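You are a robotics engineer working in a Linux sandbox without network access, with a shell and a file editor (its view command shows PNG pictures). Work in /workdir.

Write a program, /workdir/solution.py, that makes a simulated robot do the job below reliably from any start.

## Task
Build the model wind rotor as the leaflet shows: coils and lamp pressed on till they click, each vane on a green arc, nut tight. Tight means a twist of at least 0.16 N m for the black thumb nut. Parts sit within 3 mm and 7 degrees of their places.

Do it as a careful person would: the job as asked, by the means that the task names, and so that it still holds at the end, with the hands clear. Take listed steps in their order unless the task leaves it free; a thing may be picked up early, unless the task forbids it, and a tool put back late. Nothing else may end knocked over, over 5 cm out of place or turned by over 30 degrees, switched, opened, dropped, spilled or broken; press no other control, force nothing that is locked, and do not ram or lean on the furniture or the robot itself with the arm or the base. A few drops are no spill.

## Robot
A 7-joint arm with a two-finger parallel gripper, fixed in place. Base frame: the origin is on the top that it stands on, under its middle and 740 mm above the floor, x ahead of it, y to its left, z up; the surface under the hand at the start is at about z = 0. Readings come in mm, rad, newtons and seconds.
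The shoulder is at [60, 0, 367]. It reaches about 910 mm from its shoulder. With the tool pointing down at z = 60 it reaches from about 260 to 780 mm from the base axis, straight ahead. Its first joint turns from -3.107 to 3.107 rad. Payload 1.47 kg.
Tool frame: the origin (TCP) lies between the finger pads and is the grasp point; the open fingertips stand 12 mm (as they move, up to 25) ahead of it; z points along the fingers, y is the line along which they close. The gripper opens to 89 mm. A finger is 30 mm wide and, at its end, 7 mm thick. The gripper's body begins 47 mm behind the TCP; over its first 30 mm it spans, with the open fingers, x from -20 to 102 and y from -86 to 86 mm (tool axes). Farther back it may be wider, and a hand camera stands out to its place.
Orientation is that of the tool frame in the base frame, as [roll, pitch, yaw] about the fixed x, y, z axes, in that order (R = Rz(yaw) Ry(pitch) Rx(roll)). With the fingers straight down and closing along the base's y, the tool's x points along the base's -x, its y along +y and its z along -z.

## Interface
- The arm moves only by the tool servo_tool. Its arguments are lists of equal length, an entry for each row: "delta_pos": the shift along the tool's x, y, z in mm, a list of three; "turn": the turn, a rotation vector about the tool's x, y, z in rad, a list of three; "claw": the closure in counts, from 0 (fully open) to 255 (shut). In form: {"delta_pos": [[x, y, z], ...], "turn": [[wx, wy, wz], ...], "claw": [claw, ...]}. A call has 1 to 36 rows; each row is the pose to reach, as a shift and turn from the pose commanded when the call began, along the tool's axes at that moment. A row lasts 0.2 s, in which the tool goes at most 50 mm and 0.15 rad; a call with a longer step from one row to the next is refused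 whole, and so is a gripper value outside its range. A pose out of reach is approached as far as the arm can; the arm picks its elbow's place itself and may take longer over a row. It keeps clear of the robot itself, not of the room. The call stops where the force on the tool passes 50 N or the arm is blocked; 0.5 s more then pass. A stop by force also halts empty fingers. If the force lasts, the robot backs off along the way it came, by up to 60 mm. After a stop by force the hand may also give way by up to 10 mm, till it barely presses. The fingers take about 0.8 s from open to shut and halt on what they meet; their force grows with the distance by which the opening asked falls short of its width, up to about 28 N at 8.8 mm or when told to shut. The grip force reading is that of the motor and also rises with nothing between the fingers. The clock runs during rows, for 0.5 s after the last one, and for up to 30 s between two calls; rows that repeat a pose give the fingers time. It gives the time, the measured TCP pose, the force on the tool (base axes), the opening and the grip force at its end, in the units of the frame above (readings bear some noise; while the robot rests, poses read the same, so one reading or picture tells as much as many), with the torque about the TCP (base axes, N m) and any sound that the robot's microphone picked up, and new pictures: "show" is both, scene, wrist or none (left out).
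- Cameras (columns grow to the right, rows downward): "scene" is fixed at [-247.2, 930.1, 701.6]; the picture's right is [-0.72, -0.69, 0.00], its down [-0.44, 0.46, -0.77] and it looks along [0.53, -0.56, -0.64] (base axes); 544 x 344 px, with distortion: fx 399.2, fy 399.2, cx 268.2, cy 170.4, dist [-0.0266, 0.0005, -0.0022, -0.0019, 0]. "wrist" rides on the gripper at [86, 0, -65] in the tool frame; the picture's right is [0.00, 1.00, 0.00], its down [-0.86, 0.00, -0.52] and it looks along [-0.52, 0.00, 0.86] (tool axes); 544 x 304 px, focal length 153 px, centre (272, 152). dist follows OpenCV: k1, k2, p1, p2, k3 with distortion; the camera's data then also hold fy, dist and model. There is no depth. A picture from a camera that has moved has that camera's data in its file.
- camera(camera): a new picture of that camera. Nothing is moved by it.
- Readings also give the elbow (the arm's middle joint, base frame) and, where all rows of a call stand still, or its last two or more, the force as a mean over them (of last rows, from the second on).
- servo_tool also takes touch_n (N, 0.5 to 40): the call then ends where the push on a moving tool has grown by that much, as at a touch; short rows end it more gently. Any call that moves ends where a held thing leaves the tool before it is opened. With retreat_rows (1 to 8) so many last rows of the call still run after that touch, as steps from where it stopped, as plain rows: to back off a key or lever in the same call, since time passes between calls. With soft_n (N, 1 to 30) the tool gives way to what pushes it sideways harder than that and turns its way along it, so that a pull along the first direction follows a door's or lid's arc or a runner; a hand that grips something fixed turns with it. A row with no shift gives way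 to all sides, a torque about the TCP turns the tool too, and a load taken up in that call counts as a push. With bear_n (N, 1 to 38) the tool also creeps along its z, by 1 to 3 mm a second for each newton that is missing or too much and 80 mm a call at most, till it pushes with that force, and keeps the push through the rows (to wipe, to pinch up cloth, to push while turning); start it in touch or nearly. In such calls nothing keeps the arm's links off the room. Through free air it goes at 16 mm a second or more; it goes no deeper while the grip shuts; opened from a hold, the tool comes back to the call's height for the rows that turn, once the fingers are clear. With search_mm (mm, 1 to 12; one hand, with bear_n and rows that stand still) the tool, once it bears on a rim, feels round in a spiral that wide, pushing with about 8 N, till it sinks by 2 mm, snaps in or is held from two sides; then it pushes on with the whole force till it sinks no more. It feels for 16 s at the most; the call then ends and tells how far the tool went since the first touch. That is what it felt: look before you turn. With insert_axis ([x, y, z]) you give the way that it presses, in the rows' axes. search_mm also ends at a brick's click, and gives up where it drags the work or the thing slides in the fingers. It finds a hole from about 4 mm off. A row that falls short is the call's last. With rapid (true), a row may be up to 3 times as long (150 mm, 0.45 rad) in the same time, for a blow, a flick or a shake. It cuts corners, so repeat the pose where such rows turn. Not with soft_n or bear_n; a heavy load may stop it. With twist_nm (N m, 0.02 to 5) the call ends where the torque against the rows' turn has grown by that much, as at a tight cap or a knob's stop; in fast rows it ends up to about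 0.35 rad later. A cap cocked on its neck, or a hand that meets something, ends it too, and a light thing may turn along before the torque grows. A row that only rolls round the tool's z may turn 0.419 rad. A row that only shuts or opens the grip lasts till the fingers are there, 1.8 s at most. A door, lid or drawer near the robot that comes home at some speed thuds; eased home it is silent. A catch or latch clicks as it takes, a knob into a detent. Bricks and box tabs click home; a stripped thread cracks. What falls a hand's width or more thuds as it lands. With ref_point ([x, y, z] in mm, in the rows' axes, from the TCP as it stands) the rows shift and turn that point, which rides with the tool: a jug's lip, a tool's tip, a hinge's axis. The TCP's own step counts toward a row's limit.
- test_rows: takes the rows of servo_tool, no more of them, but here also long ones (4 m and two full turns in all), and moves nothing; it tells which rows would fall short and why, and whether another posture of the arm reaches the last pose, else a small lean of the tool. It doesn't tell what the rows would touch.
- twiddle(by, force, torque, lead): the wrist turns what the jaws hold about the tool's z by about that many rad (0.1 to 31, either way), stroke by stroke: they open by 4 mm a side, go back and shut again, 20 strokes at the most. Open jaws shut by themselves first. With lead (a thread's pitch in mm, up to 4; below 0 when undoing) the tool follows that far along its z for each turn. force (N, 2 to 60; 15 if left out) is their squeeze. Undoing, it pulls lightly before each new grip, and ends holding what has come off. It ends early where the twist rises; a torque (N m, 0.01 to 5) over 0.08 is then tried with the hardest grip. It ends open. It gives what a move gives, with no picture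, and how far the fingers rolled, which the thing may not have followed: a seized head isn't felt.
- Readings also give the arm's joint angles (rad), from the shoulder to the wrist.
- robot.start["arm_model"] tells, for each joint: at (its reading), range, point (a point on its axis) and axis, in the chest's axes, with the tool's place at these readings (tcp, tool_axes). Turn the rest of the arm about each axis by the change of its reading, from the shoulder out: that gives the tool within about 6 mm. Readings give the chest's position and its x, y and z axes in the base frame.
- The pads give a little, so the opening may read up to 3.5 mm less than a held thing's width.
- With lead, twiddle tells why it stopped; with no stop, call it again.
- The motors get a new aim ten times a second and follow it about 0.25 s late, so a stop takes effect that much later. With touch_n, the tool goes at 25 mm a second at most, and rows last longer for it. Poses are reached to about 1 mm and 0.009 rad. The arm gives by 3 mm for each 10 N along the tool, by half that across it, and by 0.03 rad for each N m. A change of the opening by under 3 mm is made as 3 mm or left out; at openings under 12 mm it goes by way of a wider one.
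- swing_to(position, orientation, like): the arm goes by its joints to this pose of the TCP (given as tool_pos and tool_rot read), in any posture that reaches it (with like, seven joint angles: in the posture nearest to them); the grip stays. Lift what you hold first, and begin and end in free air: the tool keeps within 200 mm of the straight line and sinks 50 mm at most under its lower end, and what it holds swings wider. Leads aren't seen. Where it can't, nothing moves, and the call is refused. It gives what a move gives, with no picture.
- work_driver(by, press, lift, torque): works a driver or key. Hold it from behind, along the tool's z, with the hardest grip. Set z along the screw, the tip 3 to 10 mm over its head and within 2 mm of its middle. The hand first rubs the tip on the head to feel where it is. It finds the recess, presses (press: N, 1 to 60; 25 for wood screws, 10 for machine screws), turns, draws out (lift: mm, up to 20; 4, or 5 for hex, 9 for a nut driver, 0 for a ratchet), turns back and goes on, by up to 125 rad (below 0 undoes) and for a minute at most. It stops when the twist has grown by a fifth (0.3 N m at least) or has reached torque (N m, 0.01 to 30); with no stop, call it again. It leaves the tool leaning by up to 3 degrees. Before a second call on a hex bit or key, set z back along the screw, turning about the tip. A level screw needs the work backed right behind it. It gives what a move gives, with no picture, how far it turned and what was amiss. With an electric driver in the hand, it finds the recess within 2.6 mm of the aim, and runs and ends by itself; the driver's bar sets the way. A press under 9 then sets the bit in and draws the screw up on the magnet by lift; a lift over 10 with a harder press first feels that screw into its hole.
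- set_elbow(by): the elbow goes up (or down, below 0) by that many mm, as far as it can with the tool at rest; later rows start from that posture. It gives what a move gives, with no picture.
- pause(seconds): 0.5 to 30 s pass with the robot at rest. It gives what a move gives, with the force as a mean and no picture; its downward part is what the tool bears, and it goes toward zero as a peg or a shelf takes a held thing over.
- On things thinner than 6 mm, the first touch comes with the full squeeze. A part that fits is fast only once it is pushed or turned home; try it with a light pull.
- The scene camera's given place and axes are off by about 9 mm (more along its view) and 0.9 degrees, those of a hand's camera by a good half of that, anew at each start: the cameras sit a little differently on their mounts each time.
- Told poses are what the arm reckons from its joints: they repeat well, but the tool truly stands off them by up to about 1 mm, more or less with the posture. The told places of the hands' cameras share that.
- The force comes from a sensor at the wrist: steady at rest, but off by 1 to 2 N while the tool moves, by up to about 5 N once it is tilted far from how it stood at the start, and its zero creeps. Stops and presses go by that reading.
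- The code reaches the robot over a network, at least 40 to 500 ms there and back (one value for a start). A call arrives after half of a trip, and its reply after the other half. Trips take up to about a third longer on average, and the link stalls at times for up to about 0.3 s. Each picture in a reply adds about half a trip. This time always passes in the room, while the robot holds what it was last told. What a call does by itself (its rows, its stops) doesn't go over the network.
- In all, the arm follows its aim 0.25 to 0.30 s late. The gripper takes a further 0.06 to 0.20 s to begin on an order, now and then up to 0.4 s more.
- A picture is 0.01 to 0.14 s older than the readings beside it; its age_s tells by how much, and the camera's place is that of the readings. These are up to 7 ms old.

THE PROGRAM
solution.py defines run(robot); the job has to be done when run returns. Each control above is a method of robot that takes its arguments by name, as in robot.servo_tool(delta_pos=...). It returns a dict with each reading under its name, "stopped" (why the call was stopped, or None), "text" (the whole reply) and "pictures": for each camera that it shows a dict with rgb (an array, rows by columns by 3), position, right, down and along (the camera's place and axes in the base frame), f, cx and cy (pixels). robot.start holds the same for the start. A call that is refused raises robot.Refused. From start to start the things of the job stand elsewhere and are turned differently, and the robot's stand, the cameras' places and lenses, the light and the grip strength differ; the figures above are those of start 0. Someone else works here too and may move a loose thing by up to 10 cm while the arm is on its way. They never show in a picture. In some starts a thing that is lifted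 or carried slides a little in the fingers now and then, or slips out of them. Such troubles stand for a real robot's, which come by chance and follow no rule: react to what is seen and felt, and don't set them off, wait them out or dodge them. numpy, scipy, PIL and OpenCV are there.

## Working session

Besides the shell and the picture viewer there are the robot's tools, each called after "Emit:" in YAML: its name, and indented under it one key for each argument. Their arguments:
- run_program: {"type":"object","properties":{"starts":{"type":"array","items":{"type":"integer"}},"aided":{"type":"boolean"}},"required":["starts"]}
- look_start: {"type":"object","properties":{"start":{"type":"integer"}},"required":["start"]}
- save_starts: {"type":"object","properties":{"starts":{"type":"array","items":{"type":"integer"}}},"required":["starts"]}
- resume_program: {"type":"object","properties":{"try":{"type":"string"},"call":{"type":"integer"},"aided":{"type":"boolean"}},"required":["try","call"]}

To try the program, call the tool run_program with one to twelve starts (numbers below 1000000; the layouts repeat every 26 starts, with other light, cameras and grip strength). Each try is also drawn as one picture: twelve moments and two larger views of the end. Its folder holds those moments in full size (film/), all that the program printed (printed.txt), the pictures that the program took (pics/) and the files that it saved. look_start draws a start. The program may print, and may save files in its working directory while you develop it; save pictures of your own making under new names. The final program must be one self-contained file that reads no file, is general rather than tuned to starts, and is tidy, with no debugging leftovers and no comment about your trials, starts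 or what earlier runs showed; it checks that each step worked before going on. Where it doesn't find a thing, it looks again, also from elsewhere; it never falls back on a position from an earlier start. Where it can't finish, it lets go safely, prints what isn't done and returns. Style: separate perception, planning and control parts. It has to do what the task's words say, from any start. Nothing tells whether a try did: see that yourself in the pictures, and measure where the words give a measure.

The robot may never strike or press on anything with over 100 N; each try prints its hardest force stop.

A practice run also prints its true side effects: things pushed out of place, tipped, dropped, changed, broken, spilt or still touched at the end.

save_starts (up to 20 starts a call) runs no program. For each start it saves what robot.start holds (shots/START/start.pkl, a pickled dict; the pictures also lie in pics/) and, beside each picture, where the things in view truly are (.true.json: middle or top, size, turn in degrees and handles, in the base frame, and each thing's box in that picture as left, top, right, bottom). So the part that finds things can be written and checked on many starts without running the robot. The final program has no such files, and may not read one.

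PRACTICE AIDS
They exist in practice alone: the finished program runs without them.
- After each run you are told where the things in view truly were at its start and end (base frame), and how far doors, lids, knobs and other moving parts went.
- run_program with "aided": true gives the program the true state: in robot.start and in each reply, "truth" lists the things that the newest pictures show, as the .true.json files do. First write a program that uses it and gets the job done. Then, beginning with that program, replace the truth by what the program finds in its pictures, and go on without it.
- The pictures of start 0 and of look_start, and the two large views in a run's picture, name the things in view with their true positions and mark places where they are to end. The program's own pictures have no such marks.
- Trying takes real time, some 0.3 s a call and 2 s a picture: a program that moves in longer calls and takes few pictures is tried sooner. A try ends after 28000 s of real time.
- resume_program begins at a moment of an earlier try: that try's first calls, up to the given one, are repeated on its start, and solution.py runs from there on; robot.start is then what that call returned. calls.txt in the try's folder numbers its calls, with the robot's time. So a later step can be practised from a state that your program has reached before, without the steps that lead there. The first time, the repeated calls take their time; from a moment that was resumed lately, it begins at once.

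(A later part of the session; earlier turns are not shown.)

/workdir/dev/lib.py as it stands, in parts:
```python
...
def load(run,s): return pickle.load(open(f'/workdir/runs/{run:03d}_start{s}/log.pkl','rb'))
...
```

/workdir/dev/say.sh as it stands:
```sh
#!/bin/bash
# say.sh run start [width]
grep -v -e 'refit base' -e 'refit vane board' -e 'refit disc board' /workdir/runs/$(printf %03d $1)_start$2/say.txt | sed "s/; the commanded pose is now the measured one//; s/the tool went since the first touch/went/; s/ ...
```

Emit:
run_program:
  starts: [1,3,5,7,9,11,12,13]
  aided: true

```text
start 1: the program ran to its end; ended at 1084 s after 904 calls; force stops 0; side effects: none; picture: runs/017_start1/film.png
truly, at the start (base frame, mm): rotor base middle [309.0, 13.0, 92.0], turned 60.0 degrees; brass bearing middle [265.0, 435.0, 17.0], turned -90.0 degrees; black magnet disc middle [301.0, -348.0, 20.0], turned -92.0 degrees; white rotor plate middle [230.0, -222.0, 15.0], turned -92.0 degrees; green rotor plate middle [382.0, -228.0, 15.0], turned -92.0 degrees; spacer tube middle [430.0, -333.0, 41.0], turned 69.0 degrees; red collar middle [265.0, 375.0, 11.0], turned -90.0 degrees; rotor vane middle [312.0, 499.0, 17.0], turned 165.0 degrees; rotor vane middle [418.0, 342.0, 16.0], turned -61.0 degrees; rotor vane middle [395.0, 490.0, 15.0], turned -64.0 degrees; rotor vane middle [272.0, 221.0, 13.0], turned -90.0 degrees; copper coil middle [39.0, 363.0, 9.0], turned 118.0 degrees; copper coil middle [207.0, 417.0, 15.0], turned -103.0 degrees; copper coil middle [178.0, 247.0, 15.0], turned 129.0 degrees; copper coil middle [81.0, 288.0, 9.0], turned -145.0 degrees; yellow signal lamp middle [381.0, 199.0, 10.0], turned 78.0 degrees
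truly, at the end (base frame, mm): rotor base middle [307.0, 13.0, 92.0], turned 61.0 degrees; white rotor plate middle [306.0, 13.0, 60.0], turned 0.0 degrees; green rotor plate middle [382.0, -228.0, 15.0], turned -92.0 degrees; spacer tube middle [307.0, 13.0, 106.0], turned 127.0 degrees; red collar middle [257.0, 377.0, 11.0], turned -89.0 degrees; rotor vane middle [352.0, 18.0, 100.0], turned 179.0 degrees; rotor vane middle [410.0, 346.0, 16.0], turned -60.0 degrees; rotor vane middle [302.0, 59.0, 100.0], turned 92.0 degrees; rotor vane middle [311.0, -32.0, 100.0], turned 91.0 degrees; yellow signal lamp middle [394.0, 57.0, 39.0], turned 47.0 degrees; black thumb nut middle [80.0, 410.0, 8.0], turned 112.0 degrees; vane board middle [307.0, 348.0, 7.0], turned -89.0 degrees
Giving up: the vane can't be taken
Not built in: vane, green plate, collar, thumb nut.

start 3: the program ran to its end; ended at 2105 s after 1261 calls; force stops 0; side effects: none; picture: runs/017_start3/film.png
truly, at the start (base frame, mm): rotor base middle [350.0, 31.0, 92.0], turned -85.0 degrees; brass bearing middle [265.0, 435.0, 17.0], turned -90.0 degrees; black magnet disc middle [312.0, -366.0, 20.0], turned -88.0 degrees; white rotor plate middle [232.0, -246.0, 15.0], turned -88.0 degrees; green rotor plate middle [384.0, -240.0, 15.0], turned -88.0 degrees; spacer tube middle [440.0, -335.0, 41.0], turned -180.0 degrees; red collar middle [281.0, 378.0, 11.0], turned 83.0 degrees; rotor vane middle [472.0, 406.0, 13.0], turned 179.0 degrees; rotor vane middle [244.0, 246.0, 18.0], turned 64.0 degrees; rotor vane middle [335.0, 478.0, 20.0], turned -171.0 degrees; rotor vane middle [349.0, 288.0, 24.0], turned -79.0 degrees; copper coil middle [50.0, 407.0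, 9.0], turned -156.0 degrees; copper coil middle [184.0, 351.0, 15.0], turned 180.0 degrees; copper coil middle [181.0, 238.0, 15.0], turned -34.0 degrees; copper coil middle [31.0, 228.0, 9.0], turned 132.0 degrees; yellow signal lamp middle [243.0, 179.0, 10.0], turned 17.0 degrees
truly, at the end (base frame, mm): rotor base middle [353.0, 33.0, 92.0], turned -85.0 degrees; black magnet disc middle [353.0, 33.0, 57.0], turned 45.0 degrees; white rotor plate middle [353.0, 32.0, 60.0], turned 44.0 degrees; green rotor plate middle [304.0, -340.0, 15.0], turned 90.0 degrees; spacer tube middle [352.0, 33.0, 106.0], turned -91.0 degrees; red collar middle [281.0, 381.0, 11.0], turned 84.0 degrees; rotor vane middle [389.0, 3.0, 100.0], turned 133.0 degrees; rotor vane middle [324.0, -3.0, 100.0], turned -136.0 degrees; rotor vane middle [318.0, 62.0, 100.0], turned 134.0 degrees; rotor vane middle [458.0, 94.0, 10.0], turned 2.0 degrees; yellow signal lamp middle [304.0, -51.0, 39.0], turned -21.0 degrees; black thumb nut middle [436.0, 197.0, 8.0], turned 158.0 degrees; leaflet middle [585.0, 40.0, 133.0], turned -90.0 degrees; vane board middle [316.0, 348.0, 7.0], turned -89.0 degrees
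Giving up: the vane can't be taken
Not built in: vane, vane, green plate, collar, thumb nut.

start 5: the program ran to its end; ended at 1037 s after 632 calls; force stops 0; side effects: none; picture: runs/017_start5/film.png
truly, at the start (base frame, mm): rotor base middle [299.0, 40.0, 92.0], turned 94.0 degrees; brass bearing middle [215.0, 435.0, 17.0], turned -90.0 degrees; white rotor plate middle [166.0, -216.0, 15.0], turned -93.0 degrees; green rotor plate middle [318.0, -225.0, 15.0], turned -93.0 degrees; spacer tube middle [378.0, -327.0, 41.0], turned -79.0 degrees; red collar middle [213.0, 375.0, 11.0], turned -91.0 degrees; rotor vane middle [255.0, 358.0, 16.0], turned 19.0 degrees; rotor vane middle [386.0, 346.0, 18.0], turned -93.0 degrees; rotor vane middle [235.0, 486.0, 19.0], turned -159.0 degrees; rotor vane middle [406.0, 253.0, 19.0], turned -53.0 degrees; copper coil middle [79.0, 371.0, 9.0], turned -132.0 degrees; copper coil middle [150.0, 356.0, 15.0], turned 158.0 degrees; copper coil middle [148.0, 300.0, 15.0], turned 78.0 degrees; copper coil middle [10.0, 247.0, 9.0], turned 146.0 degrees; yellow signal lamp middle [258.0, 234.0, 16.0], turned -20.0 degrees; black thumb nut middle [179.0, 103.0, 8.0], turned -53.0 degrees
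truly, at the end (base frame, mm): rotor base middle [297.0, 39.0, 92.0], turned 94.0 degrees; brass bearing middle [215.0, 435.0, 17.0], turned -90.0 degrees; black magnet disc middle [234.0, -343.0, 20.0], turned -93.0 degrees; white rotor plate middle [166.0, -216.0, 15.0], turned -93.0 degrees; green rotor plate middle [318.0, -225.0, 15.0], turned -93.0 degrees; spacer tube middle [378.0, -327.0, 41.0], turned -79.0 degrees; red collar middle [213.0, 375.0, 11.0], turned -91.0 degrees; rotor vane middle [255.0, 358.0, 16.0], turned 19.0 degrees; rotor vane middle [386.0, 346.0, 18.0], turned -93.0 degrees; rotor vane middle [235.0, 486.0, 19.0], turned -159.0 degrees; rotor vane middle [406.0, 253.0, 19.0], turned -53.0 degrees; copper coil middle [273.0, 11.0, 31.0], turned 37.0 degrees; copper coil middle [269.0, 63.0, 31.0], turned 158.0 degrees; copper coil middle [322.0, 67.0, 31.0], turned 45.0 degrees; copper coil middle [10.0, 247.0, 9.0], turned 146.0 degrees; yellow signal lamp middle [347.0, 123.0, 39.0], turned -2.0 degrees
Giving up: the coil can't be taken
Not built in: coil, bearing, magnet disc, white plate, spacer tube, vane, vane, vane, vane, green plate, collar, thumb nut.

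start 7: the program ran to its end; ended at 2320 s after 1405 calls; force stops 0; side effects: none; picture: runs/017_start7/film.png
truly, at the start (base frame, mm): rotor base middle [300.0, 86.0, 92.0], turned -109.0 degrees; brass bearing middle [265.0, 485.0, 17.0], turned -90.0 degrees; black magnet disc middle [273.0, -286.0, 20.0], turned -96.0 degrees; white rotor plate middle [212.0, -155.0, 15.0], turned -96.0 degrees; green rotor plate middle [363.0, -172.0, 15.0], turned -96.0 degrees; spacer tube middle [396.0, -353.0, 41.0], turned 158.0 degrees; red collar middle [265.0, 425.0, 11.0], turned -90.0 degrees; rotor vane middle [318.0, 508.0, 18.0], turned -58.0 degrees; rotor vane middle [411.0, 268.0, 13.0], turned 85.0 degrees; rotor vane middle [472.0, 533.0, 15.0], turned 53.0 degrees; rotor vane middle [274.0, 244.0, 15.0], turned -124.0 degrees; copper coil middle [209.0, 496.0, 15.0], turned 144.0 degrees; copper coil middle [121.0, 535.0, 9.0], turned 148.0 degrees; copper coil middle [200.0, 365.0, 15.0], turned 90.0 degrees; copper coil middle [67.0, 365.0, 9.0], turned -69.0 degrees; yellow signal lamp middle [441.0, 105.0, 10.0], turned 43.0 degrees
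truly, at the end (base frame, mm): rotor base middle [295.0, 88.0, 92.0], turned -108.0 degrees; black magnet disc middle [296.0, 87.0, 57.0], turned 31.0 degrees; white rotor plate middle [297.0, 87.0, 60.0], turned -59.0 degrees; green rotor plate middle [35.0, 380.0, 9.0], turned 22.0 degrees; spacer tube middle [296.0, 88.0, 106.0], turned -125.0 degrees; red collar middle [267.0, 425.0, 11.0], turned -90.0 degrees; rotor vane middle [260.0, 60.0, 100.0], turned -149.0 degrees; rotor vane middle [382.0, 40.0, 10.0], turned 162.0 degrees; rotor vane middle [333.0, 115.0, 100.0], turned 30.0 degrees; rotor vane middle [269.0, 124.0, 100.0], turned 120.0 degrees; yellow signal lamp middle [218.0, 29.0, 39.0], turned -7.0 degrees; black thumb nut middle [272.0, 323.0, 14.0], turned -122.0 degrees; vane board middle [317.0, 394.0, 7.0], turned -90.0 degrees; leaflet middle [585.0, 90.0, 133.0], turned -90.0 degrees
Giving up: the vane can't be taken
Not built in: vane, green plate, collar, thumb nut.

start 9: the program ran to its end; ended at 1998 s after 1457 calls; force stops 1, the hardest at 50 N; side effects: none; picture: runs/017_start9/film.png
truly, at the start (base frame, mm): rotor base middle [346.0, 57.0, 92.0], turned 48.0 degrees; brass bearing middle [265.0, 485.0, 17.0], turned -90.0 degrees; black magnet disc middle [284.0, -313.0, 20.0], turned -86.0 degrees; white rotor plate middle [199.0, -196.0, 15.0], turned -86.0 degrees; green rotor plate middle [351.0, -185.0, 15.0], turned -86.0 degrees; spacer tube middle [409.0, -321.0, 41.0], turned 45.0 degrees; red collar middle [265.0, 425.0, 11.0], turned -90.0 degrees; rotor vane middle [463.0, 524.0, 15.0], turned 71.0 degrees; rotor vane middle [316.0, 381.0, 16.0], turned -64.0 degrees; rotor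 vane middle [360.0, 514.0, 18.0], turned 67.0 degrees; rotor vane middle [344.0, 275.0, 18.0], turned 106.0 degrees; copper coil middle [125.0, 414.0, 9.0], turned 73.0 degrees; copper coil middle [118.0, 518.0, 9.0], turned -179.0 degrees; copper coil middle [67.0, 305.0, 9.0], turned 11.0 degrees; copper coil middle [180.0, 372.0, 15.0], turned -83.0 degrees; yellow signal lamp middle [238.0, 232.0, 10.0], turned 34.0 degrees
truly, at the end (base frame, mm): rotor base middle [343.0, 55.0, 92.0], turned 49.0 degrees; white rotor plate middle [344.0, 55.0, 60.0], turned 23.0 degrees; green rotor plate middle [344.0, 56.0, 151.0], turned 113.0 degrees; rotor vane middle [303.0, 33.0, 100.0], turned 23.0 degrees; yellow signal lamp middle [437.0, 79.0, 39.0], turned 70.0 degrees; black thumb nut middle [140.0, 441.0, 8.0], turned 23.0 degrees; vane board middle [312.0, 398.0, 7.0], turned -91.0 degrees
Giving up: the thumb nut can't be taken
Not built in: thumb nut.

start 11: the program ran to its end; ended at 709 s after 601 calls; force stops 0; side effects: none; picture: runs/017_start11/film.png
truly, at the start (base frame, mm): rotor base middle [313.0, -180.0, 92.0], turned -153.0 degrees; brass bearing middle [530.0, 155.0, 17.0], turned -135.0 degrees; black magnet disc middle [17.0, -417.0, 20.0], turned -130.0 degrees; white rotor plate middle [38.0, -274.0, 15.0], turned -130.0 degrees; green rotor plate middle [154.0, -371.0, 15.0], turned -130.0 degrees; spacer tube middle [98.0, -488.0, 41.0], turned -27.0 degrees; red collar middle [488.0, 113.0, 11.0], turned -135.0 degrees; rotor vane middle [597.0, -83.0, 15.0], turned 150.0 degrees; rotor vane middle [413.0, 7.0, 18.0], turned 103.0 degrees; rotor vane middle [665.0, 119.0, 15.0], turned -93.0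 degrees; rotor vane middle [496.0, -149.0, 17.0], turned 155.0 degrees; copper coil middle [418.0, 101.0, 15.0], turned 159.0 degrees; copper coil middle [394.0, 245.0, 9.0], turned 34.0 degrees; copper coil middle [341.0, 86.0, 15.0], turned -21.0 degrees; copper coil middle [319.0, 25.0, 9.0], turned -157.0 degrees; yellow signal lamp middle [420.0, -75.0, 10.0], turned -143.0 degrees
truly, at the end (base frame, mm): rotor base middle [313.0, -180.0, 92.0], turned -153.0 degrees; brass bearing middle [530.0, 155.0, 17.0], turned -135.0 degrees; black magnet disc middle [17.0, -417.0, 20.0], turned -130.0 degrees; white rotor plate middle [38.0, -274.0, 15.0], turned -130.0 degrees; green rotor plate middle [154.0, -371.0, 15.0], turned -130.0 degrees; spacer tube middle [98.0, -488.0, 41.0], turned -27.0 degrees; red collar middle [488.0, 113.0, 11.0], turned -135.0 degrees; rotor vane middle [597.0, -83.0, 15.0], turned 150.0 degrees; rotor vane middle [413.0, 7.0, 18.0], turned 103.0 degrees; rotor vane middle [665.0, 119.0, 15.0], turned -93.0 degrees; rotor vane middle [496.0, -149.0, 17.0], turned 155.0 degrees; copper coil middle [418.0, 101.0, 15.0], turned 159.0 degrees; copper coil middle [394.0, 245.0, 9.0], turned 34.0 degrees; copper coil middle [341.0, 86.0, 15.0], turned -21.0 degrees; copper coil middle [319.0, 25.0, 9.0], turned -157.0 degrees; yellow signal lamp middle [411.0, -194.0, 39.0], turned -84.0 degrees
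Giving up: the lamp didn't click
Not built in: lamp, coil, coil, coil, coil, bearing, magnet disc, white plate, spacer tube, vane, vane, vane, vane, green plate, collar, thumb nut.

start 12: the program ran to its end; ended at 442 s after 263 calls; force stops 0; side effects: none; picture: runs/017_start12/film.png
truly, at the start (base frame, mm): rotor base middle [346.0, 132.0, 92.0], turned -84.0 degrees; brass bearing middle [265.0, 535.0, 17.0], turned -90.0 degrees; black magnet disc middle [293.0, -271.0, 20.0], turned -82.0 degrees; white rotor plate middle [201.0, -160.0, 15.0], turned -82.0 degrees; green rotor plate middle [351.0, -139.0, 15.0], turned -82.0 degrees; spacer tube middle [385.0, -287.0, 41.0], turned -161.0 degrees; red collar middle [265.0, 475.0, 11.0], turned -90.0 degrees; rotor vane middle [493.0, 399.0, 17.0], turned 71.0 degrees; rotor vane middle [331.0, 298.0, 18.0], turned -20.0 degrees; rotor vane middle [467.0, 552.0, 15.0], turned -170.0 degrees; rotor vane middle [232.0, 183.0, 10.0], turned 172.0 degrees; copper coil middle [56.0, 457.0, 9.0], turned -3.0 degrees; copper coil middle [110.0, 484.0, 9.0], turned 155.0 degrees; copper coil middle [177.0, 344.0, 15.0], turned -88.0 degrees; copper coil middle [53.0, 357.0, 9.0], turned 69.0 degrees; yellow signal lamp middle [338.0, 430.0, 17.0], turned -79.0 degrees
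truly, at the end (base frame, mm): rotor base middle [346.0, 132.0, 92.0], turned -84.0 degrees; brass bearing middle [265.0, 535.0, 17.0], turned -90.0 degrees; black magnet disc middle [293.0, -271.0, 20.0], turned -82.0 degrees; white rotor plate middle [201.0, -160.0, 15.0], turned -82.0 degrees; green rotor plate middle [351.0, -139.0, 15.0], turned -82.0 degrees; spacer tube middle [385.0, -287.0, 41.0], turned -161.0 degrees; red collar middle [265.0, 475.0, 11.0], turned -90.0 degrees; rotor vane middle [493.0, 399.0, 17.0], turned 71.0 degrees; rotor vane middle [331.0, 298.0, 18.0], turned -20.0 degrees; rotor vane middle [467.0, 552.0, 15.0], turned -170.0 degrees; rotor vane middle [91.0, -326.0, 10.0], turned 61.0 degrees; copper coil middle [56.0, 457.0, 9.0], turned -3.0 degrees; copper coil middle [110.0, 484.0, 9.0], turned 155.0 degrees; copper coil middle [177.0, 344.0, 15.0], turned -88.0 degrees; copper coil middle [53.0, 357.0, 9.0], turned 69.0 degrees; yellow signal lamp middle [164.0, 99.0, 10.0], turned 78.0 degrees
Giving up: the lamp can't be taken
Not built in: lamp, coil, coil, coil, coil, bearing, magnet disc, white plate, spacer tube, vane, vane, vane, vane, green plate, collar, thumb nut.

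start 13: the program ran to its end; ended at 895 s after 705 calls; force stops 0; side effects: none; picture: runs/017_start13/film.png
truly, at the start (base frame, mm): rotor base middle [306.0, 75.0, 92.0], turned 171.0 degrees; brass bearing middle [271.0, 524.0, 17.0], turned -159.0 degrees; black magnet disc middle [315.0, -233.0, 20.0], turned -90.0 degrees; white rotor plate middle [239.0, -110.0, 15.0], turned -90.0 degrees; green rotor plate middle [391.0, -110.0, 15.0], turned -90.0 degrees; spacer tube middle [431.0, -309.0, 35.0], turned 179.0 degrees; red collar middle [265.0, 475.0, 11.0], turned -90.0 degrees; rotor vane middle [475.0, 450.0, 15.0], turned 162.0 degrees; rotor vane middle [278.0, 415.0, 16.0], turned -104.0 degrees; rotor vane middle [417.0, 559.0, 18.0], turned -83.0 degrees; rotor vane middle [438.0, 225.0, 10.0], turned 12.0 degrees; copper coil middle [69.0, 451.0, 9.0], turned -48.0 degrees; copper coil middle [7.0, 476.0, 9.0], turned 17.0 degrees; copper coil middle [196.0, 294.0, 9.0], turned 169.0 degrees; copper coil middle [98.0, 335.0, 9.0], turned 175.0 degrees; yellow signal lamp middle [438.0, 334.0, 16.0], turned -163.0 degrees
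truly, at the end (base frame, mm): rotor base middle [306.0, 76.0, 92.0], turned 171.0 degrees; brass bearing middle [271.0, 524.0, 17.0], turned -159.0 degrees; black magnet disc middle [315.0, -233.0, 20.0], turned -90.0 degrees; white rotor plate middle [239.0, -110.0, 15.0], turned -90.0 degrees; green rotor plate middle [391.0, -110.0, 15.0], turned -90.0 degrees; spacer tube middle [431.0, -309.0, 35.0], turned 179.0 degrees; red collar middle [265.0, 475.0, 11.0], turned -90.0 degrees; rotor vane middle [474.0, 450.0, 15.0], turned 162.0 degrees; rotor vane middle [278.0, 415.0, 16.0], turned -104.0 degrees; rotor vane middle [416.0, 559.0, 18.0], turned -83.0 degrees; rotor vane middle [438.0, 225.0, 10.0], turned 12.0 degrees; copper coil middle [69.0, 451.0, 9.0], turned -48.0 degrees; copper coil middle [7.0, 476.0, 9.0], turned 17.0 degrees; copper coil middle [196.0, 294.0, 9.0], turned 169.0 degrees; copper coil middle [101.0, 327.0, 9.0], turned 152.0 degrees; yellow signal lamp middle [236.0, 143.0, 39.0], turned 64.0 degrees
Giving up: a part was not where it had been
Not built in: coil, coil, coil, coil, bearing, magnet disc, white plate, spacer tube, vane, vane, vane, vane, green plate, collar, thumb nut.
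```

```bash
cd /workdir
ls runs/017_start11; dev/say.sh 17 11 200 | head -70
```

```text
calls.txt
film
film.png
log.pkl
pics
points.pkl
printed.txt
say.txt
solution.py
0.0 #-1 ===== -1 survey
28.1 #10 stock [-2.5 -0 -2.6 0 -0 -0 ] [('whi', [75, 12, 4]), ('mag', [48, 4, 2]), ('van', [74, 70, 70, 57]), ('lam', [67, 6]), ('lam', [61, 9, 8, 6, 5, 4, 3, 3]), ('coi', [62, 57, 57, 56, 53, 10, 10,
78.7 #14 calibrated [-2.9 0.6 -1.8] [0.5 -0.3 -0.1] [0.7 0.8 0.8 0.8]
89.3 #17 base [313.1 -180.4 0 ] 26.74 0.79 ERR[0.1 -0.4 0.5] yaw 179.7 tilt 0
98.6 #19 inspect spacer tube -> spacer tube 0.55 [97.6 -487.9 41.5] [0.3 0.1 0 ] level ERR[-0.4 0.1 0.5] tilt 0
98.6 #19 ===== 0 clear
98.6 #19 ===== 1 lamp
112.9 #21 inspect lamp -> lamp 0.63 [420.4 -74.5 11.1] [-0.1 -0.4 -0.9]  ERR[0.4 0.5 1.1] tilt 97
121.0 #22 pre 0.51 ERR[0.2 0.3 0.8] tilt 97 [-0.4 0.3 -0 2.4 0.8 0.7 -0 ] cost 1.24 1.0
129.1 #22 gripped 20.5 [-0.6 -0.7 -1.8] [0 0.2 0 ]
137.1 #23 load [62, 70, 69, 68] [-0.4 0.3 -2 ] [-0 0.9 -0 ] ERR[-1.3 -1.7 -0.4] tilt 92
140.5 #23 sink -3 False [0.2 0.3 -0.6] [0.5 0.1 0.7]
149.2 #25 inspect lamp -> lamp 0.62 [305.9 246.6 8.8] [0.9 1.6 -1.5]  ERR[-1.1 -0.4 -1.2] tilt 94
155.6 #26 pre 0.59 ERR[-0.4 -0.3 -0.1] tilt 94 [0.8 0.7 0 1.9 -0 1.3 0 ] cost 0.52 0.52
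164.8 #26 gripped 20.5 [-0.9 -0.2 -1.5] [1 -0.4 1.1]
181.0 #27 load [59, 75, 75, 73] [0.2 0 4.6] [-0 4 0] ERR[0.1 0.5 3.9] tilt 0
181.0 #27 descent not free ['h-base 5.9', 'h-base 4.5', 'h-base 3.1', 'h-base 1.7', 'h-base 0.3', 'h-base -1.1']
183.1 #28 load [93, 81, 81, 79] [-0 0 0] [-0 0 0] ERR[0 -0.7 4.4] tilt 4
183.1 #28 descent not free ['h-base 5.9', 'h-base 4.5', 'h-base 3.1', 'h-base 1.7', 'h-base 0.3', 'h-base -1.1']
185.8 #28 swing refused it found no way there; nothing moved [0 0.3 0.1 2.7 1.3 -0.9 -0.1] [0.1 0.4 0 2.5 0.7 -0.1 0.8]
197.8 #29 load [73, 59, 69, 32] [0 0.1 0 ] [0 0 -0] ERR[0.7 -0.5 4.4] tilt 4
197.8 #29 descent not free ['h-base 5.9', 'h-base 4.5', 'h-base 3.1', 'h-base 1.7', 'h-base 0.3', 'h-base -1.1']
199.9 #30 load [89, 70, 66, 55] [0 -0.1 -0 ] [0 0 -0] ERR[0.7 -0.6 3.5] tilt 4
199.9 #30 descent not free ['h-base 5.9', 'h-base 4.5', 'h-base 3.1', 'h-base 1.7', 'h-base 0.3', 'h-base -1.1']
202.5 #31 load [82, 73, 71, 50] [0 0 0] [0 -0 0] ERR[0.8 -0.4 3.3] tilt 4
202.5 #31 descent not free ['h-base 5.9', 'h-base 4.5', 'h-base 3.1', 'h-base 1.7', 'h-base 0.3', 'h-base -1.1']
218.0 #32 load [74, 66, 64, 62] [0 -0 0] [-0 0 0] ERR[-0.6 -1 3.2] tilt 4
218.0 #32 descent not free ['h-base 5.9', 'h-base 4.5', 'h-base 3.1', 'h-base 1.7', 'h-base 0.3', 'h-base -1.1']
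218.0 #32 SETBACK there is no way to the lamp's place
219.8 #33 load [75, 63, 62, 61] [-0 -0 0] [0 0 -0] ERR[-0.2 -0.3 3.3] tilt 4
228.1 #35 SETBACK there is no way to the lamp's place
230.1 #36 load [82, 71, 70, 69] [-0 0.1 0 ] [0 -0 0] ERR[2.9 -0.1 2.7] tilt 54
239.1 #37 load [75, 68, 67, 66] [0 -0.1 -0 ] [0 -0 0] ERR[0.3 -0.4 4.1] tilt 4
244.3 #37 sink -3 False [-0.2 -0.1 6.9] [0.2 -0.2 0.7]
271.6 #41 inspect lamp -> lamp 0.61 [304.9 245.3 16 ] [-0.1 0.3 -0 ] level ERR[0.9 -0.7 -1 ] tilt 0
275.2 #42 pre 0.43 ERR[0.8 -0.5 -1 ] tilt 0 [0.8 0.4 0 2.4 -0 0.7 0 ] cost 0.1 0.1
284.2 #42 gripped 20.5 [-0.5 -0.3 0.3] [0.4 0.2 0.5]
293.2 #43 load [51, 48, 52, 52] [-0 -0.2 -0 ] [-0 8.6 -0 ] ERR[-0.1 -0.1 -0.7] tilt 0
298.4 #43 sink 4.5 True [-0.1 0.6 3.7] [0.5 0.1 0.1]
320.0 #43 press [0.1 -0 -2.3] [-6.7 4.4 42 ] -1.0
321.6 #43 SETBACK the lamp didn't click
333.6 #47 inspect lamp -> lamp 0.55 [411.4 -194.4 38 ] [1.1 -0.6 0 ] level ERR[0.4 -0.4 -1 ] tilt 0
354.8 #47 press [0 0.1 -2.6] [-6 4.3 43 ] -1.0
356.4 #47 SETBACK the lamp didn't click
369.8 #51 inspect lamp -> lamp 0.57 [411.7 -195.2 38 ] [-0.5 0.3 0 ] level ERR[-0.3 -1.2 -1 ] tilt 0
377.6 #52 pre 0.53 ERR[-0.3 -1.4 -1 ] tilt 0 [-0.5 0.3 -0 2.5 0 0.4 0.1] cost 0.0 0.0
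384.5 #52 gripped 22.0 [-0.3 -0.2 0.6] [0.4 0 0.4]
387.6 #53 load [54, 52, 52, 50] [-0 0 0] [-0 0 0] ERR[0.9 -0.1 -0.7] tilt 0
390.8 #53 sink 4.5 True [0.2 0.2 4.3] [0.2 0 0 ]
414.4 #53 press [0.2 -0 -2.8] [-6.5 2.6 43.1] -1.0
416.0 #53 SETBACK the lamp didn't click
431.3 #57 inspect lamp -> lamp 0.62 [408.8 -193.3 38 ] [0.7 0.6 0 ] level ERR[0.8 -0.3 -1 ] tilt 0
452.2 #57 press [0.1 -0.4 -2.5] [-6.8 1.2 42.4] -1.0
453.8 #57 SETBACK the lamp didn't click
467.5 #61 inspect lamp -> lamp 0.59 [410.1 -194.4 38 ] [0.2 -1.6 0 ] level ERR[0.1 -1.4 -1 ] tilt 0
474.5 #62 pre 0.53 ERR[-0.1 -1.5 -1 ] tilt 0 [-0.6 0.3 0 2.4 0.5 0.6 0.8] cost 0.1 0.1
481.2 #62 gripped 20.5 [0.4 -0.3 -0.2] [0.5 0.1 0.2]
484.3 #63 load [62, 54, 55, 52] [0 0.1 -0 ] [-0 0 0] ERR[-0.1 -1.3 -0 ] tilt 1
489.5 #63 sink 4.5 True [-0.5 0 4.6] [0.3 0.1 0 ]
513.9 #63 press [0 0.2 -2.5] [-6.4 5 43.1] -1.0
515.4 #63 SETBACK the lamp didn't click
531.7 #67 inspect lamp -> lamp 0.63 [409.9 -193.4 38 ] [-0.2 -0.1 0 ] level ERR[-0.1 -0.4 -1 ] tilt 0
550.6 #67 press [0 0.2 -2.5] [-7.4 6.5 44.3] -1.0
552.2 #67 SETBACK the lamp didn't click
567.9 #71 inspect lamp -> lamp 0.63 [410.3 -193.8 38 ] [-0.4 0.4 0 ] level ERR[0.3 -0.8 -1 ] tilt 0
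595.9 #71 press [0.1 -0.1 -2.8] [-5.4 2.4 43.1] -1.0
597.5 #71 SETBACK the lamp didn't click
610.2 #75 inspect lamp -> lamp 0.6 [410.6 -194.5 38 ] [-0.2 -1.2 0 ] level ERR[0.6 -0.5 -1 ] tilt 0
629.6 #75 press [-0.6 -0.2 -2.5] [-10.2 2.7 43.3] -1.0
631.1 #75 SETBACK the lamp didn't click
```

```bash
cd /workdir && for s in 1 3 5 7 9 11 12 13; do echo "== $s"; grep -e SETBACK -e '=====' runs/017_start$s/say.txt | sed 's/===== //; s/SETBACK/!/; s/\.[0-9]* #[0-9]*//' | tr '\n' ';' | cut -c1-1500; echo; done
```

```text
== 1
0-1 -1 survey;80 0 clear;80 1 lamp;168 2 coil;232 3 coil;290 4 coil;346 5 coil;422 6 bearing;487 7 magnet disc;548 8 white plate;594 9 spacer tube;614 ! the arm was stopped on its way;652 10 vane;687 ! the arm was stopped on its way;773 11 vane;780 ! the vane is no longer where it was;864 12 vane;957 13 vane;996 ! the vane can't be taken;1003 ! the vane can't be taken;1010 ! the vane can't be taken;1017 ! the vane can't be taken;1025 ! the vane can't be taken;1032 ! the vane can't be taken;1039 ! the vane can't be taken;1046 ! the vane can't be taken;1053 ! the vane can't be taken;1061 ! the vane can't be taken;1068 ! the vane can't be taken;1080 ! the vane can't be taken;1080 17 end;1083 17 end;

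== 3
0-1 -1 survey;88 0 clear;88 1 lamp;170 2 coil;225 3 coil;286 4 coil;350 5 coil;426 6 bearing;492 7 magnet disc;552 8 white plate;608 9 spacer tube;662 10 vane;767 11 vane;873 12 vane;967 13 vane;1058 14 green plate;1195 ! the green plate didn't go on;1325 ! the green plate didn't go on;1481 ! the green plate didn't go on;1651 ! the green plate didn't go on;1822 ! the green plate didn't go on;1990 ! the green plate didn't go on;2016 ! the vane can't be taken;2031 ! the vane can't be taken;2045 ! the vane can't be taken;2062 ! the vane can't be taken;2080 ! the vane can't be taken;2096 ! the vane can't be taken;2096 17 end;2105 17 end;

== 5
0-1 -1 survey;217 0 clear;267 1 lamp;339 ! there is no way to the lamp's place;350 ! there is no way to the lamp's place;442 2 coil;524 ! a part was not where it had been;600 ! a part was not where it had been;675 3 coil;739 4 coil;836 5 coil;836 ! the coil can't be taken;863 ! the arm was stopped on its way;875 ! the coil can't be taken;892 ! the coil can't be taken;909 ! the coil can't be taken;926 ! the coil can't be taken;943 ! the coil can't be taken;960 ! the coil can't be taken;978 ! the coil can't be taken;995 ! the coil can't be taken;1012 ! the coil can't be taken;1026 ! the coil can't be taken;1026 17 end;1036 17 end;

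== 7
0-1 -1 survey;104 0 clear;104 1 lamp;174 2 coil;259 3 coil;350 4 coil;429 5 coil;505 6 bearing;588 7 magnet disc;652 8 white plate;732 9 spacer tube;759 ! the arm was stopped on its way;821 10 vane;938 11 vane;973 ! a part slipped out of the fingers;1294 12 vane;1432 13 vane;1533 14 green plate;1646 ! the green plate didn't go on;1771 ! the green plate didn't go on;1856 ! the fingers missed the vane;1880 ! the vane can't be taken;1894 ! the vane can't be taken;1908 ! the vane can't be taken;1969 ! the fingers missed the vane;2024 ! the fingers missed the vane;2074 ! a part slipped out of the fingers;2288 ! the vane can't be taken;2300 ! the vane can't be taken;2312 ! the vane can't be taken;2312 17 end;2318 17 end;

== 9
0-1 -1 survey;82 0 clear;82 1 lamp;163 2 coil;239 3 coil;287 4 coil;347 5 coil;416 6 bearing;487 7 magnet disc;579 8 white plate;631 9 spacer tube;654 ! the arm was stopped on its way;725 10 vane;819 11 vane;905 12 vane;1008 ! the vane didn't go on;1017 ! a part slipped out of the fingers;1293 13 vane;1379 14 green plate;1509 ! the green plate didn't go on;1659 ! the green plate didn't go on;1711 ! a part slipped out of the fingers;1773 15 collar;1815 16 thumb nut;1856 ! the thumb nut can't be taken;1868 ! the thumb nut can't be taken;1881 ! the thumb nut can't be taken;1893 ! the thumb nut can't be taken;1906 ! the thumb nut can't be taken;1918 ! the thumb nut can't be taken;1930 ! the thumb nut can't be taken;1942 ! the thumb nut can't be taken;1968 ! the fingers met something on their way to the thumb nut;1975 ! the thumb nut can't be taken;1987 ! the thumb nut can't be taken;1995 ! the thumb nut can't be taken;1995 17 end;1997 17 end;

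== 11
0-1 -1 survey;98 0 clear;98 1 lamp;218 ! there is no way to the lamp's place;228 ! there is no way to the lamp's place;321 ! the lamp didn't click;356 ! the lamp didn't click;416 ! the lamp didn't click;453 ! the lamp didn't click;515 ! the lamp didn't click;552 ! the lamp didn't click;597 ! the lamp didn't click;631 ! the lamp didn't click;666 ! the lamp didn't click;704 ! the lamp didn't click;704 17 end;709 17 end;

== 12
0-1 -1 survey;106 0 clear;106 1 lamp;180 ! the lamp didn't click;244 ! a part was not where it had been;316 ! the lamp can't be taken;329 ! the lamp can't be taken;344 ! the lamp can't be taken;357 ! the lamp can't be taken;370 ! the lamp can't be taken;383 ! the lamp can't be taken;396 ! the lamp can't be taken;410 ! the lamp can't be taken;423 ! the lamp can't be taken;436 ! the lamp can't be taken;436 17 end;441 17 end;

== 13
0-1 -1 survey;90 0 clear;90 1 lamp;134 ! a part was not where it had been;162 ! the fingers met something on their way to the lamp;183 ! the fingers met something on their way to the lamp;244 ! there is no way to the lamp's place;256 ! there is no way to the lamp's place;335 2 coil;411 ! a part was not where it had been;484 ! a part was not where it had been;565 ! a part was not where it had been;598 ! a part was not where it had been;641 ! a part was not where it had been;666 ! the fingers met something on their way to the coil;690 ! the fingers met something on their way to the coil;718 ! the fingers met something on their way to the coil;802 ! a part was not where it had been;833 ! the fingers missed the coil;853 ! the coil is no longer where it was;891 ! a part was not where it had been;891 17 end;895 17 end;
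```

```bash
cd /workdir && for s in 1 3 5 7 9 12 13; do echo "== $s"; grep -e ' press ' -e heard runs/017_start$s/say.txt | head -5 | cut -c1-150; done; python3 - <<'EOF'
import pickle
for s in (11,12,1,13):
    L=pickle.load(open(f'runs/017_start{s}/log.pkl','rb'))
    last=None
    for i,l in enumerate(L[:60]):
        t=[t for t in l['truth'] or [] if 'lamp' in t['name']]
        if t and 36<t[0]['centre'][2]<45:
            k=(tuple(t[0]['centre']),t[0]['tilt'],t[0]['yaw'])
            if k!=last: print(s,i,l['time'],l['tag'],k)
            last=k
    print([t for t in L[15]['truth'] if 'base' in t['name']])
EOF
```

```text
== 1
167.3 #27 > ['heard: snap']
167.3 #27 press [ 1. 0.3 -2.2] [-1. 0. 22.1] -0.94
230.8 #31 > ['heard: snap']
230.8 #31 press [-0. -0.1 -2.7] [-2.3 -1.5 20.8] -0.94
288.9 #37 > ['heard: snap']
== 3
168.9 #23 > ['heard: snap']
168.9 #23 press [ 0.3 -0.5 -2.2] [-0.8 -0.8 26.9] -0.94
223.7 #27 > ['heard: snap']
223.7 #27 press [ 1.2 0.5 -2.5] [ 2.7 3.8 25.5] -0.84
284.9 #31 > ['heard: snap']
== 5
441.3 #62 > ['heard: snap']
441.3 #62 press [ 0.6 0.2 -2. ] [ 0.8 -0.8 10.1] -0.94
674.0 #98 > ['heard: snap']
674.0 #98 press [-0.2 -0.6 -2.5] [-3.1 -5.1 25.8] -0.84
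738.0 #102 > ['heard: snap']
== 7
172.7 #23 > ['heard: snap']
172.7 #23 press [-0.4 -0. -2.4] [-2.8 -0.8 11.1] -0.84
258.0 #27 > ['heard: snap']
258.0 #27 press [ 0.6 0. -2.7] [-1.4 0.4 23.1] -0.94
349.0 #33 > ['heard: snap']
== 9
162.2 #23 > ['heard: snap']
162.2 #23 press [ 0.1 0.3 -2.5] [-1.3 1.6 20.7] -1.0
238.3 #31 > ['heard: snap']
238.3 #31 press [-0. -0.2 -3. ] [-2.8 -2.4 29.9] -0.94
286.0 #33 > ['heard: snap']
== 12
178.4 #23 press [-0.4 -0.3 -6.5] [0.3 0.2 0. ] -0.94
== 13
333.9 #57 > ['heard: snap']
333.9 #57 press [ 0.1 0.6 -0.6] [-0.3 -0.4 0.3] -0.94
689.8 #135 > ['the forearm leant on something, up to 44 N', 'hardest press of base, trunk or arm so far: 32 N', 'stopped in row 1: the arm was blocked
690.8 #135 > ['the forearm leant on something, up to 29 N', 'hardest press of base, trunk or arm so far: 32 N', 'stopped in row 2: the arm was blocked
692.1 #135 > ['hardest press of base, trunk or arm so far: 32 N']
11 44 324.8 refresh ((411.0, -194.0, 39.0), 0, -84.0)
11 48 359.6 refresh ((412.0, -194.0, 39.0), 0, -82.0)
11 54 419.2 refresh ((408.0, -193.0, 39.0), 0, -87.0)
11 58 457.3 refresh ((410.0, -193.0, 39.0), 0, -86.0)
[{'name': 'rotor base', 'centre': [313.0, -180.0, 92.0], 'size': [200.0, 150.0, 185.0], 'yaw': -153.0, 'tilt': 0, 'foot_top_z': [0.0, 185.0]}]
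[{'name': 'rotor base', 'centre': [346.0, 132.0, 92.0], 'size': [200.0, 150.0, 185.0], 'yaw': -84.0, 'tilt': 0, 'foot_top_z': [0.0, 185.0]}]
1 28 174.1 inspect ((397.0, 55.0, 39.0), 0, 46.0)
1 32 241.5 inspect ((394.0, 57.0, 39.0), 0, 47.0)
[{'name': 'rotor base', 'centre': [309.0, 13.0, 92.0], 'size': [200.0, 150.0, 185.0], 'yaw': 60.0, 'tilt': 0, 'foot_top_z': [0.0, 185.0]}]
13 58 340.3 inspect ((235.0, 142.0, 39.0), 0, 65.0)
[{'name': 'rotor base', 'centre': [306.0, 75.0, 92.0], 'size': [200.0, 150.0, 185.0], 'yaw': 171.0, 'tilt': 0, 'foot_top_z': [0.0, 185.0]}]
```

```bash
cd /workdir && dev/say.sh 17 12 200 | sed -n 7,42p
```

```text
106.0 #19 ===== 1 lamp
127.1 #21 inspect lamp -> lamp 0.54 [337.8 429.3 18.1] [-0.6 -0.4 0.8]  ERR[-0.2 -0.7 1.1] tilt 99
137.2 #22 pre 0.54 ERR[-0.2 -0.5 1 ] tilt 99 [0.7 0.7 -0 2.4 -0.9 -0.6 -0.3] cost 1.11 0.87
146.5 #22 gripped 19.1 [0.8 -0.2 -1.3] [-1 -0.4 2.8]
159.8 #23 load [35, 50, 54, 60] [8.2 0.3 -6.5] [0 -1.3 -0 ] ERR[9.2 -4 -4.6] tilt 2
166.2 #23 sink 4.5 True [-0.2 -0 3.7] [-0.1 0.6 -0.1]
178.4 #23 press [-0.4 -0.3 -6.5] [0.3 0.2 0 ] -0.94
180.0 #23 SETBACK the lamp didn't click
191.5 #25 round vane 1 0.8 [-0.4 1.6 -3.7] ERR[-0.3 1.3 -3.8] yaw 0.0 tilt 90
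191.5 #25 round lamp 2 0.32 [-3.1 -0.9 -0 ] ERR[127.8 -48.6 28 ] tilt 94
203.1 #27 inspect lamp -> lamp 0.35 [290.9 46.2 20.6] [-4 -5.1 -17.4]  ERR[126.9 -52.8 10.6] tilt 94
219.6 #30 candidates [(([165., 99., 10]), L, (0.62)), (([164., 99., 10]), L, (0.6)), (([164., 99., 10]), L, (0.6)), (([182., 98., 10]), L, (0.47)), (([167., 99., 10]), L, (0.41))]
244.7 #32 inspect lamp -> lamp 0.65 [164.8 98.5 10 ] [0.1 -0.4 -0.3]  ERR[0.8 -0.5 0 ] tilt 94
244.7 #32 SETBACK a part was not where it had been
266.0 #36 inspect vane -> vane 0.77 [232 182.5 10.2] [-0.3 -0.3 -0.6]  ERR[0 -0.5 0.2] yaw 0.4 tilt 90
278.9 #37 pre 0.8 ERR[0.1 -0.4 0.3] yaw 0.5 tilt 90 [0.8 0 0 3.1 0.5 0 -1.1] cost 1.26 1.25
288.8 #37 gripped 43.6 [-0.3 0 -2 ] [0.1 0.6 4.4]
294.3 #37 swing refused it found no way there; nothing moved [-0.9 0.9 2.1 2.6 2.4 -1.3 -2.8] [-0.1 -0.6 0 2.9 0 0.8 -0.8]
298.4 #37 swing refused it found no way there; nothing moved [-1.4 1 1.9 2.6 2.1 -1.2 -2.7] [-0.9 -0.3 0 2.9 0 0.5 -0.8]
302.6 #37 swing refused it found no way there; nothing moved [-2.1 1 1.6 2.6 1.9 -1.1 -2.6] [-1.6 0 0 3 0 0.1 -0.8]
308.7 #38 load [55, 72, 70, 70] [-0.3 -0.5 -0.4] [-0.3 0.7 -4.2] ERR[-0.8 -0.6 0.5] yaw -0.2 tilt 91
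312.8 #38 sink -3 False [0.3 -0.5 2.5] [0.9 0.3 1.4]
316.6 #38 SETBACK the lamp can't be taken
329.4 #40 round vane 2 0.14 [-3.1 -10.3 -3.5] ERR[-14.1 20.7 -3.9] yaw 9.0 tilt 90
329.4 #40 SETBACK the lamp can't be taken
344.4 #42 SETBACK the lamp can't be taken
357.8 #44 SETBACK the lamp can't be taken
370.9 #46 SETBACK the lamp can't be taken
383.9 #48 round vane 2 0.76 [0.1 -0.5 -3.3] ERR[0.1 -0.4 -1.6] yaw 0.2 tilt 90
383.9 #48 SETBACK the lamp can't be taken
396.9 #50 SETBACK the lamp can't be taken
410.1 #52 SETBACK the lamp can't be taken
423.4 #54 SETBACK the lamp can't be taken
436.7 #56 SETBACK the lamp can't be taken
436.7 #56 ===== 17 end
441.8 #56 ===== 17 end
```

```bash
cd /workdir && dev/say.sh 17 9 220 | sed -n '/== 14 green/,$p' | head -120
```

```text
1379.0 #170 ===== 14 green plate
1380.9 #170 > ['hardest press of base, trunk or arm so far: 54 N']
1382.6 #170 > ['hardest press of base, trunk or arm so far: 54 N']
1384.2 #170 > ['hardest press of base, trunk or arm so far: 54 N']
1387.2 #171 > ['hardest press of base, trunk or arm so far: 54 N']
1387.2 #172 inspect green plate -> green plate 0.67 [350.4 -184.5 15 ] [0.4 0.6 -0 ] level ERR[-0.6 0.5 0 ] yaw 0.1 tilt 0
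1389.5 #172 > ['hardest press of base, trunk or arm so far: 54 N']
1390.8 #172 > ['hardest press of base, trunk or arm so far: 54 N']
1390.8 #173 pre 0.68 ERR[-0.6 0.4 -0 ] yaw 0.1 tilt 0 [-0.6 0.3 -0 2.5 -0 0.5 -0.1] cost 0.3 0.3
1392.0 #173 > ['hardest press of base, trunk or arm so far: 54 N']
1392.9 #173 > ['hardest press of base, trunk or arm so far: 54 N']
1393.7 #173 > ['hardest press of base, trunk or arm so far: 54 N']
1396.0 #173 > ['hardest press of base, trunk or arm so far: 54 N']
1397.2 #173 > ['hardest press of base, trunk or arm so far: 54 N']
1398.5 #173 > ['hardest press of base, trunk or arm so far: 54 N']
1398.5 #173 gripped 26.9 [0.3 0.4 -0.2] [-0.4 0.2 0.9]
1400.1 #173 > ['hardest press of base, trunk or arm so far: 54 N']
1401.7 #173 > ['hardest press of base, trunk or arm so far: 54 N']
1403.5 #173 > ['hardest press of base, trunk or arm so far: 54 N']
1404.7 #173 > ['hardest press of base, trunk or arm so far: 54 N']
1406.0 #173 > ['hardest press of base, trunk or arm so far: 54 N']
1406.0 #174 load [44, 51, 50, 48] [0.6 0.2 0.4] [0.4 -0 -0.1] ERR[-0.4 -0.3 0.4] yaw -30.2 tilt 0
1406.0 #174 refit white plate 0.64 0.86 [0.7 0.2 0 ] -0.0 ERR[-0.8 -0.3 0 ] yaw -2.0 tilt 0
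1407.5 #174 > ['hardest press of base, trunk or arm so far: 54 N']
1409.3 #174 > ['hardest press of base, trunk or arm so far: 54 N']
1409.3 #174 sink 9.5 False [1 0.3 27.6] [0 0.7 -0.1]
1414.4 #174 > ['went: [-0.2, 0.9, -22.9]', 'hardest press of base, trunk or arm so far: 54 N' SANK]
1414.4 #174 search [0.9 1.6 4.8] [-0.5 -0.1 1.4]
1415.2 #174 > ['hardest press of base, trunk or arm so far: 54 N']
1416.1 #174 > ['hardest press of base, trunk or arm so far: 54 N']
1417.2 #174 > ['hardest press of base, trunk or arm so far: 54 N']
1417.2 #174 sink -1.5 False [1 1.2 9.1] [-1.3 -0.5 0.2]
1434.6 #174 > ['went: [0.0, -1.1, -0.7]', 'hardest press of base, trunk or arm so far: 54 N']
1434.6 #174 search [0.8 0.4 4.4] [-0.8 0.3 1.5]
1435.5 #174 > ['hardest press of base, trunk or arm so far: 54 N']
1436.3 #174 > ['hardest press of base, trunk or arm so far: 54 N']
1437.5 #174 > ['hardest press of base, trunk or arm so far: 54 N']
1437.5 #174 sink -1.5 False [0.2 0.4 4.7] [0.3 0.7 0.8]
1454.7 #174 > ['went: [-0.2, -1.4, -0.1]', 'hardest press of base, trunk or arm so far: 54 N']
1454.7 #174 search [0.4 -0.8 4.1] [3.8 3 4 ]
1455.8 #174 > ['hardest press of base, trunk or arm so far: 54 N']
1456.6 #174 > ['hardest press of base, trunk or arm so far: 54 N']
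1457.5 #174 > ['hardest press of base, trunk or arm so far: 54 N']
1458.7 #174 > ['hardest press of base, trunk or arm so far: 54 N']
1458.7 #174 sink -1.5 False [0.2 -0.1 4.1] [-0.2 -0.2 0.9]
1471.9 #174 > ['went: [-0.3, -0.1, 0.0]', 'hardest press of base, trunk or arm so far: 54 N' SANK]
1471.9 #174 search [0.2 -0.2 4.1] [-0.1 0 0.8]
1472.8 #174 > ['hardest press of base, trunk or arm so far: 54 N']
1473.6 #174 > ['hardest press of base, trunk or arm so far: 54 N']
1474.8 #174 > ['hardest press of base, trunk or arm so far: 54 N']
1474.8 #174 sink -1.5 False [0.9 -0.1 4.1] [-0.8 -0.1 1.3]
1488.8 #174 > ['went: [-0.1, -1.2, -0.1]', 'hardest press of base, trunk or arm so far: 54 N' SANK]
1488.8 #174 search [0.5 -1.4 3.9] [-0.5 0.5 1 ]
1489.7 #174 > ['hardest press of base, trunk or arm so far: 54 N']
1490.5 #174 > ['hardest press of base, trunk or arm so far: 54 N']
1491.7 #174 > ['hardest press of base, trunk or arm so far: 54 N']
1491.7 #174 sink -1.5 False [0.8 0 3.9] [-0.9 -0.5 0.6]
1509.0 #174 > ['went: [0.3, -1.3, -0.3]', 'hardest press of base, trunk or arm so far: 54 N']
1509.0 #174 search [1 -1.3 3.6] [-0.9 2.3 6.8]
1509.0 #174 SETBACK the green plate didn't go on
1510.2 #174 > ['hardest press of base, trunk or arm so far: 54 N']
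1511.5 #174 > ['hardest press of base, trunk or arm so far: 54 N']
1512.9 #174 > ['hardest press of base, trunk or arm so far: 54 N']
1514.0 #174 > ['hardest press of base, trunk or arm so far: 54 N']
1514.0 #175 load [20, 52, 51, 50] [-0.5 -0 1.4] [0.4 -0.1 -0.1] ERR[0.4 -0.2 0.6] yaw -22.4 tilt 0
1515.8 #175 > ['hardest press of base, trunk or arm so far: 54 N']
1517.8 #175 > ['hardest press of base, trunk or arm so far: 54 N']
1519.8 #175 > ['hardest press of base, trunk or arm so far: 54 N']
1522.8 #176 > ['hardest press of base, trunk or arm so far: 54 N']
1522.8 #177 refit magnet disc 0.0 0.0 [0 0 0] 0.0 ERR[-1.4 -0.5 0 ] yaw -2.9 tilt 0
1522.8 #177 refit white plate 0.36 0.34 [6.5 1.2 -0 ] 1.67 ERR[4.9 0.4 0 ] yaw -3.1 tilt 0
1525.2 #177 > ['hardest press of base, trunk or arm so far: 54 N']
1527.0 #177 > ['hardest press of base, trunk or arm so far: 54 N']
1528.2 #177 > ['hardest press of base, trunk or arm so far: 54 N']
1529.5 #177 > ['hardest press of base, trunk or arm so far: 54 N']
1529.5 #178 load [38, 44, 44, 42] [0.1 -0.3 0.1] [-0.6 -0.1 0.3] ERR[-0.6 -0.7 0.7] yaw -22.2 tilt 0
1529.5 #178 refit white plate 0.64 0.83 [0.8 0.2 0 ] 0.0 ERR[-0.8 -0.6 0 ] yaw -4.7 tilt 0
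1531.0 #178 > ['hardest press of base, trunk or arm so far: 54 N']
1531.8 #178 > ['hardest press of base, trunk or arm so far: 54 N']
1532.7 #178 > ['hardest press of base, trunk or arm so far: 54 N']
1534.5 #178 > ['hardest press of base, trunk or arm so far: 54 N']
1534.5 #178 sink 9.5 False [0.2 0.5 27.2] [-0.7 0.5 -0.5]
1553.4 #178 > ['went: [-0.4, 0.8, 0.0]', 'hardest press of base, trunk or arm so far: 54 N']
1553.4 #178 search [-0.1 1.2 5.2] [-2.1 -7.5 7.8]
1554.6 #178 > ['hardest press of base, trunk or arm so far: 54 N']
1555.7 #178 > ['hardest press of base, trunk or arm so far: 54 N']
1556.8 #178 > ['hardest press of base, trunk or arm so far: 54 N']
1557.8 #178 > ['hardest press of base, trunk or arm so far: 54 N']
1557.8 #178 sink -1.5 False [-0.7 1 7 ] [0.7 -3 -0.9]
1575.2 #178 > ['went: [0.4, -1.4, 0.0]', 'hardest press of base, trunk or arm so far: 54 N']
1575.2 #178 search [0.1 0.7 5.2] [-2.4 2.2 1.9]
1576.2 #178 > ['hardest press of base, trunk or arm so far: 54 N']
1577.1 #178 > ['hardest press of base, trunk or arm so far: 54 N']
1577.9 #178 > ['hardest press of base, trunk or arm so far: 54 N']
1579.1 #178 > ['hardest press of base, trunk or arm so far: 54 N']
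1579.1 #178 sink -1.5 False [0.1 0.1 5.2] [-2.9 2.9 2 ]
1596.1 #178 > ['went: [-0.6, 1.5, -0.2]', 'hardest press of base, trunk or arm so far: 54 N']
1596.1 #178 search [-0.3 1.2 4.9] [-3.1 -4.8 6.6]
1597.0 #178 > ['hardest press of base, trunk or arm so far: 54 N']
1597.8 #178 > ['hardest press of base, trunk or arm so far: 54 N']
1598.7 #178 > ['hardest press of base, trunk or arm so far: 54 N']
1599.8 #178 > ['hardest press of base, trunk or arm so far: 54 N']
1599.8 #178 sink -1.5 False [0.3 0.6 4.8] [-1.2 0.4 0.9]
1617.1 #178 > ['went: [-0.4, 0.9, 0.0]', 'hardest press of base, trunk or arm so far: 54 N']
1617.1 #178 search [-0.2 1 4.8] [-0.4 -4.3 4.9]
1617.9 #178 > ['hardest press of base, trunk or arm so far: 54 N']
1618.8 #178 > ['hardest press of base, trunk or arm so far: 54 N']
1619.6 #178 > ['hardest press of base, trunk or arm so far: 54 N']
1620.8 #178 > ['hardest press of base, trunk or arm so far: 54 N']
1620.8 #178 sink -1.5 False [0.1 0.3 4.9] [-0.7 0 0.8]
1638.1 #178 > ['went: [-0.6, -0.2, 0.1]', 'hardest press of base, trunk or arm so far: 54 N']
1638.1 #178 search [-0.4 0.3 5 ] [0.8 4.5 1.8]
1638.9 #178 > ['hardest press of base, trunk or arm so far: 54 N']
1639.8 #178 > ['hardest press of base, trunk or arm so far: 54 N']
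1640.7 #178 > ['hardest press of base, trunk or arm so far: 54 N']
1641.7 #178 > ['hardest press of base, trunk or arm so far: 54 N']
1641.7 #178 sink -1.5 False [-0.7 0.2 7.5] [-0.7 3.5 -0.3]
1659.0 #178 > ['went: [-0.8, 1.5, -0.5]', 'hardest press of base, trunk or arm so far: 54 N']
1659.0 #178 search [-0.3 0.8 4.7] [0 -4.8 4.3]
1659.0 #178 SETBACK the green plate didn't go on
```

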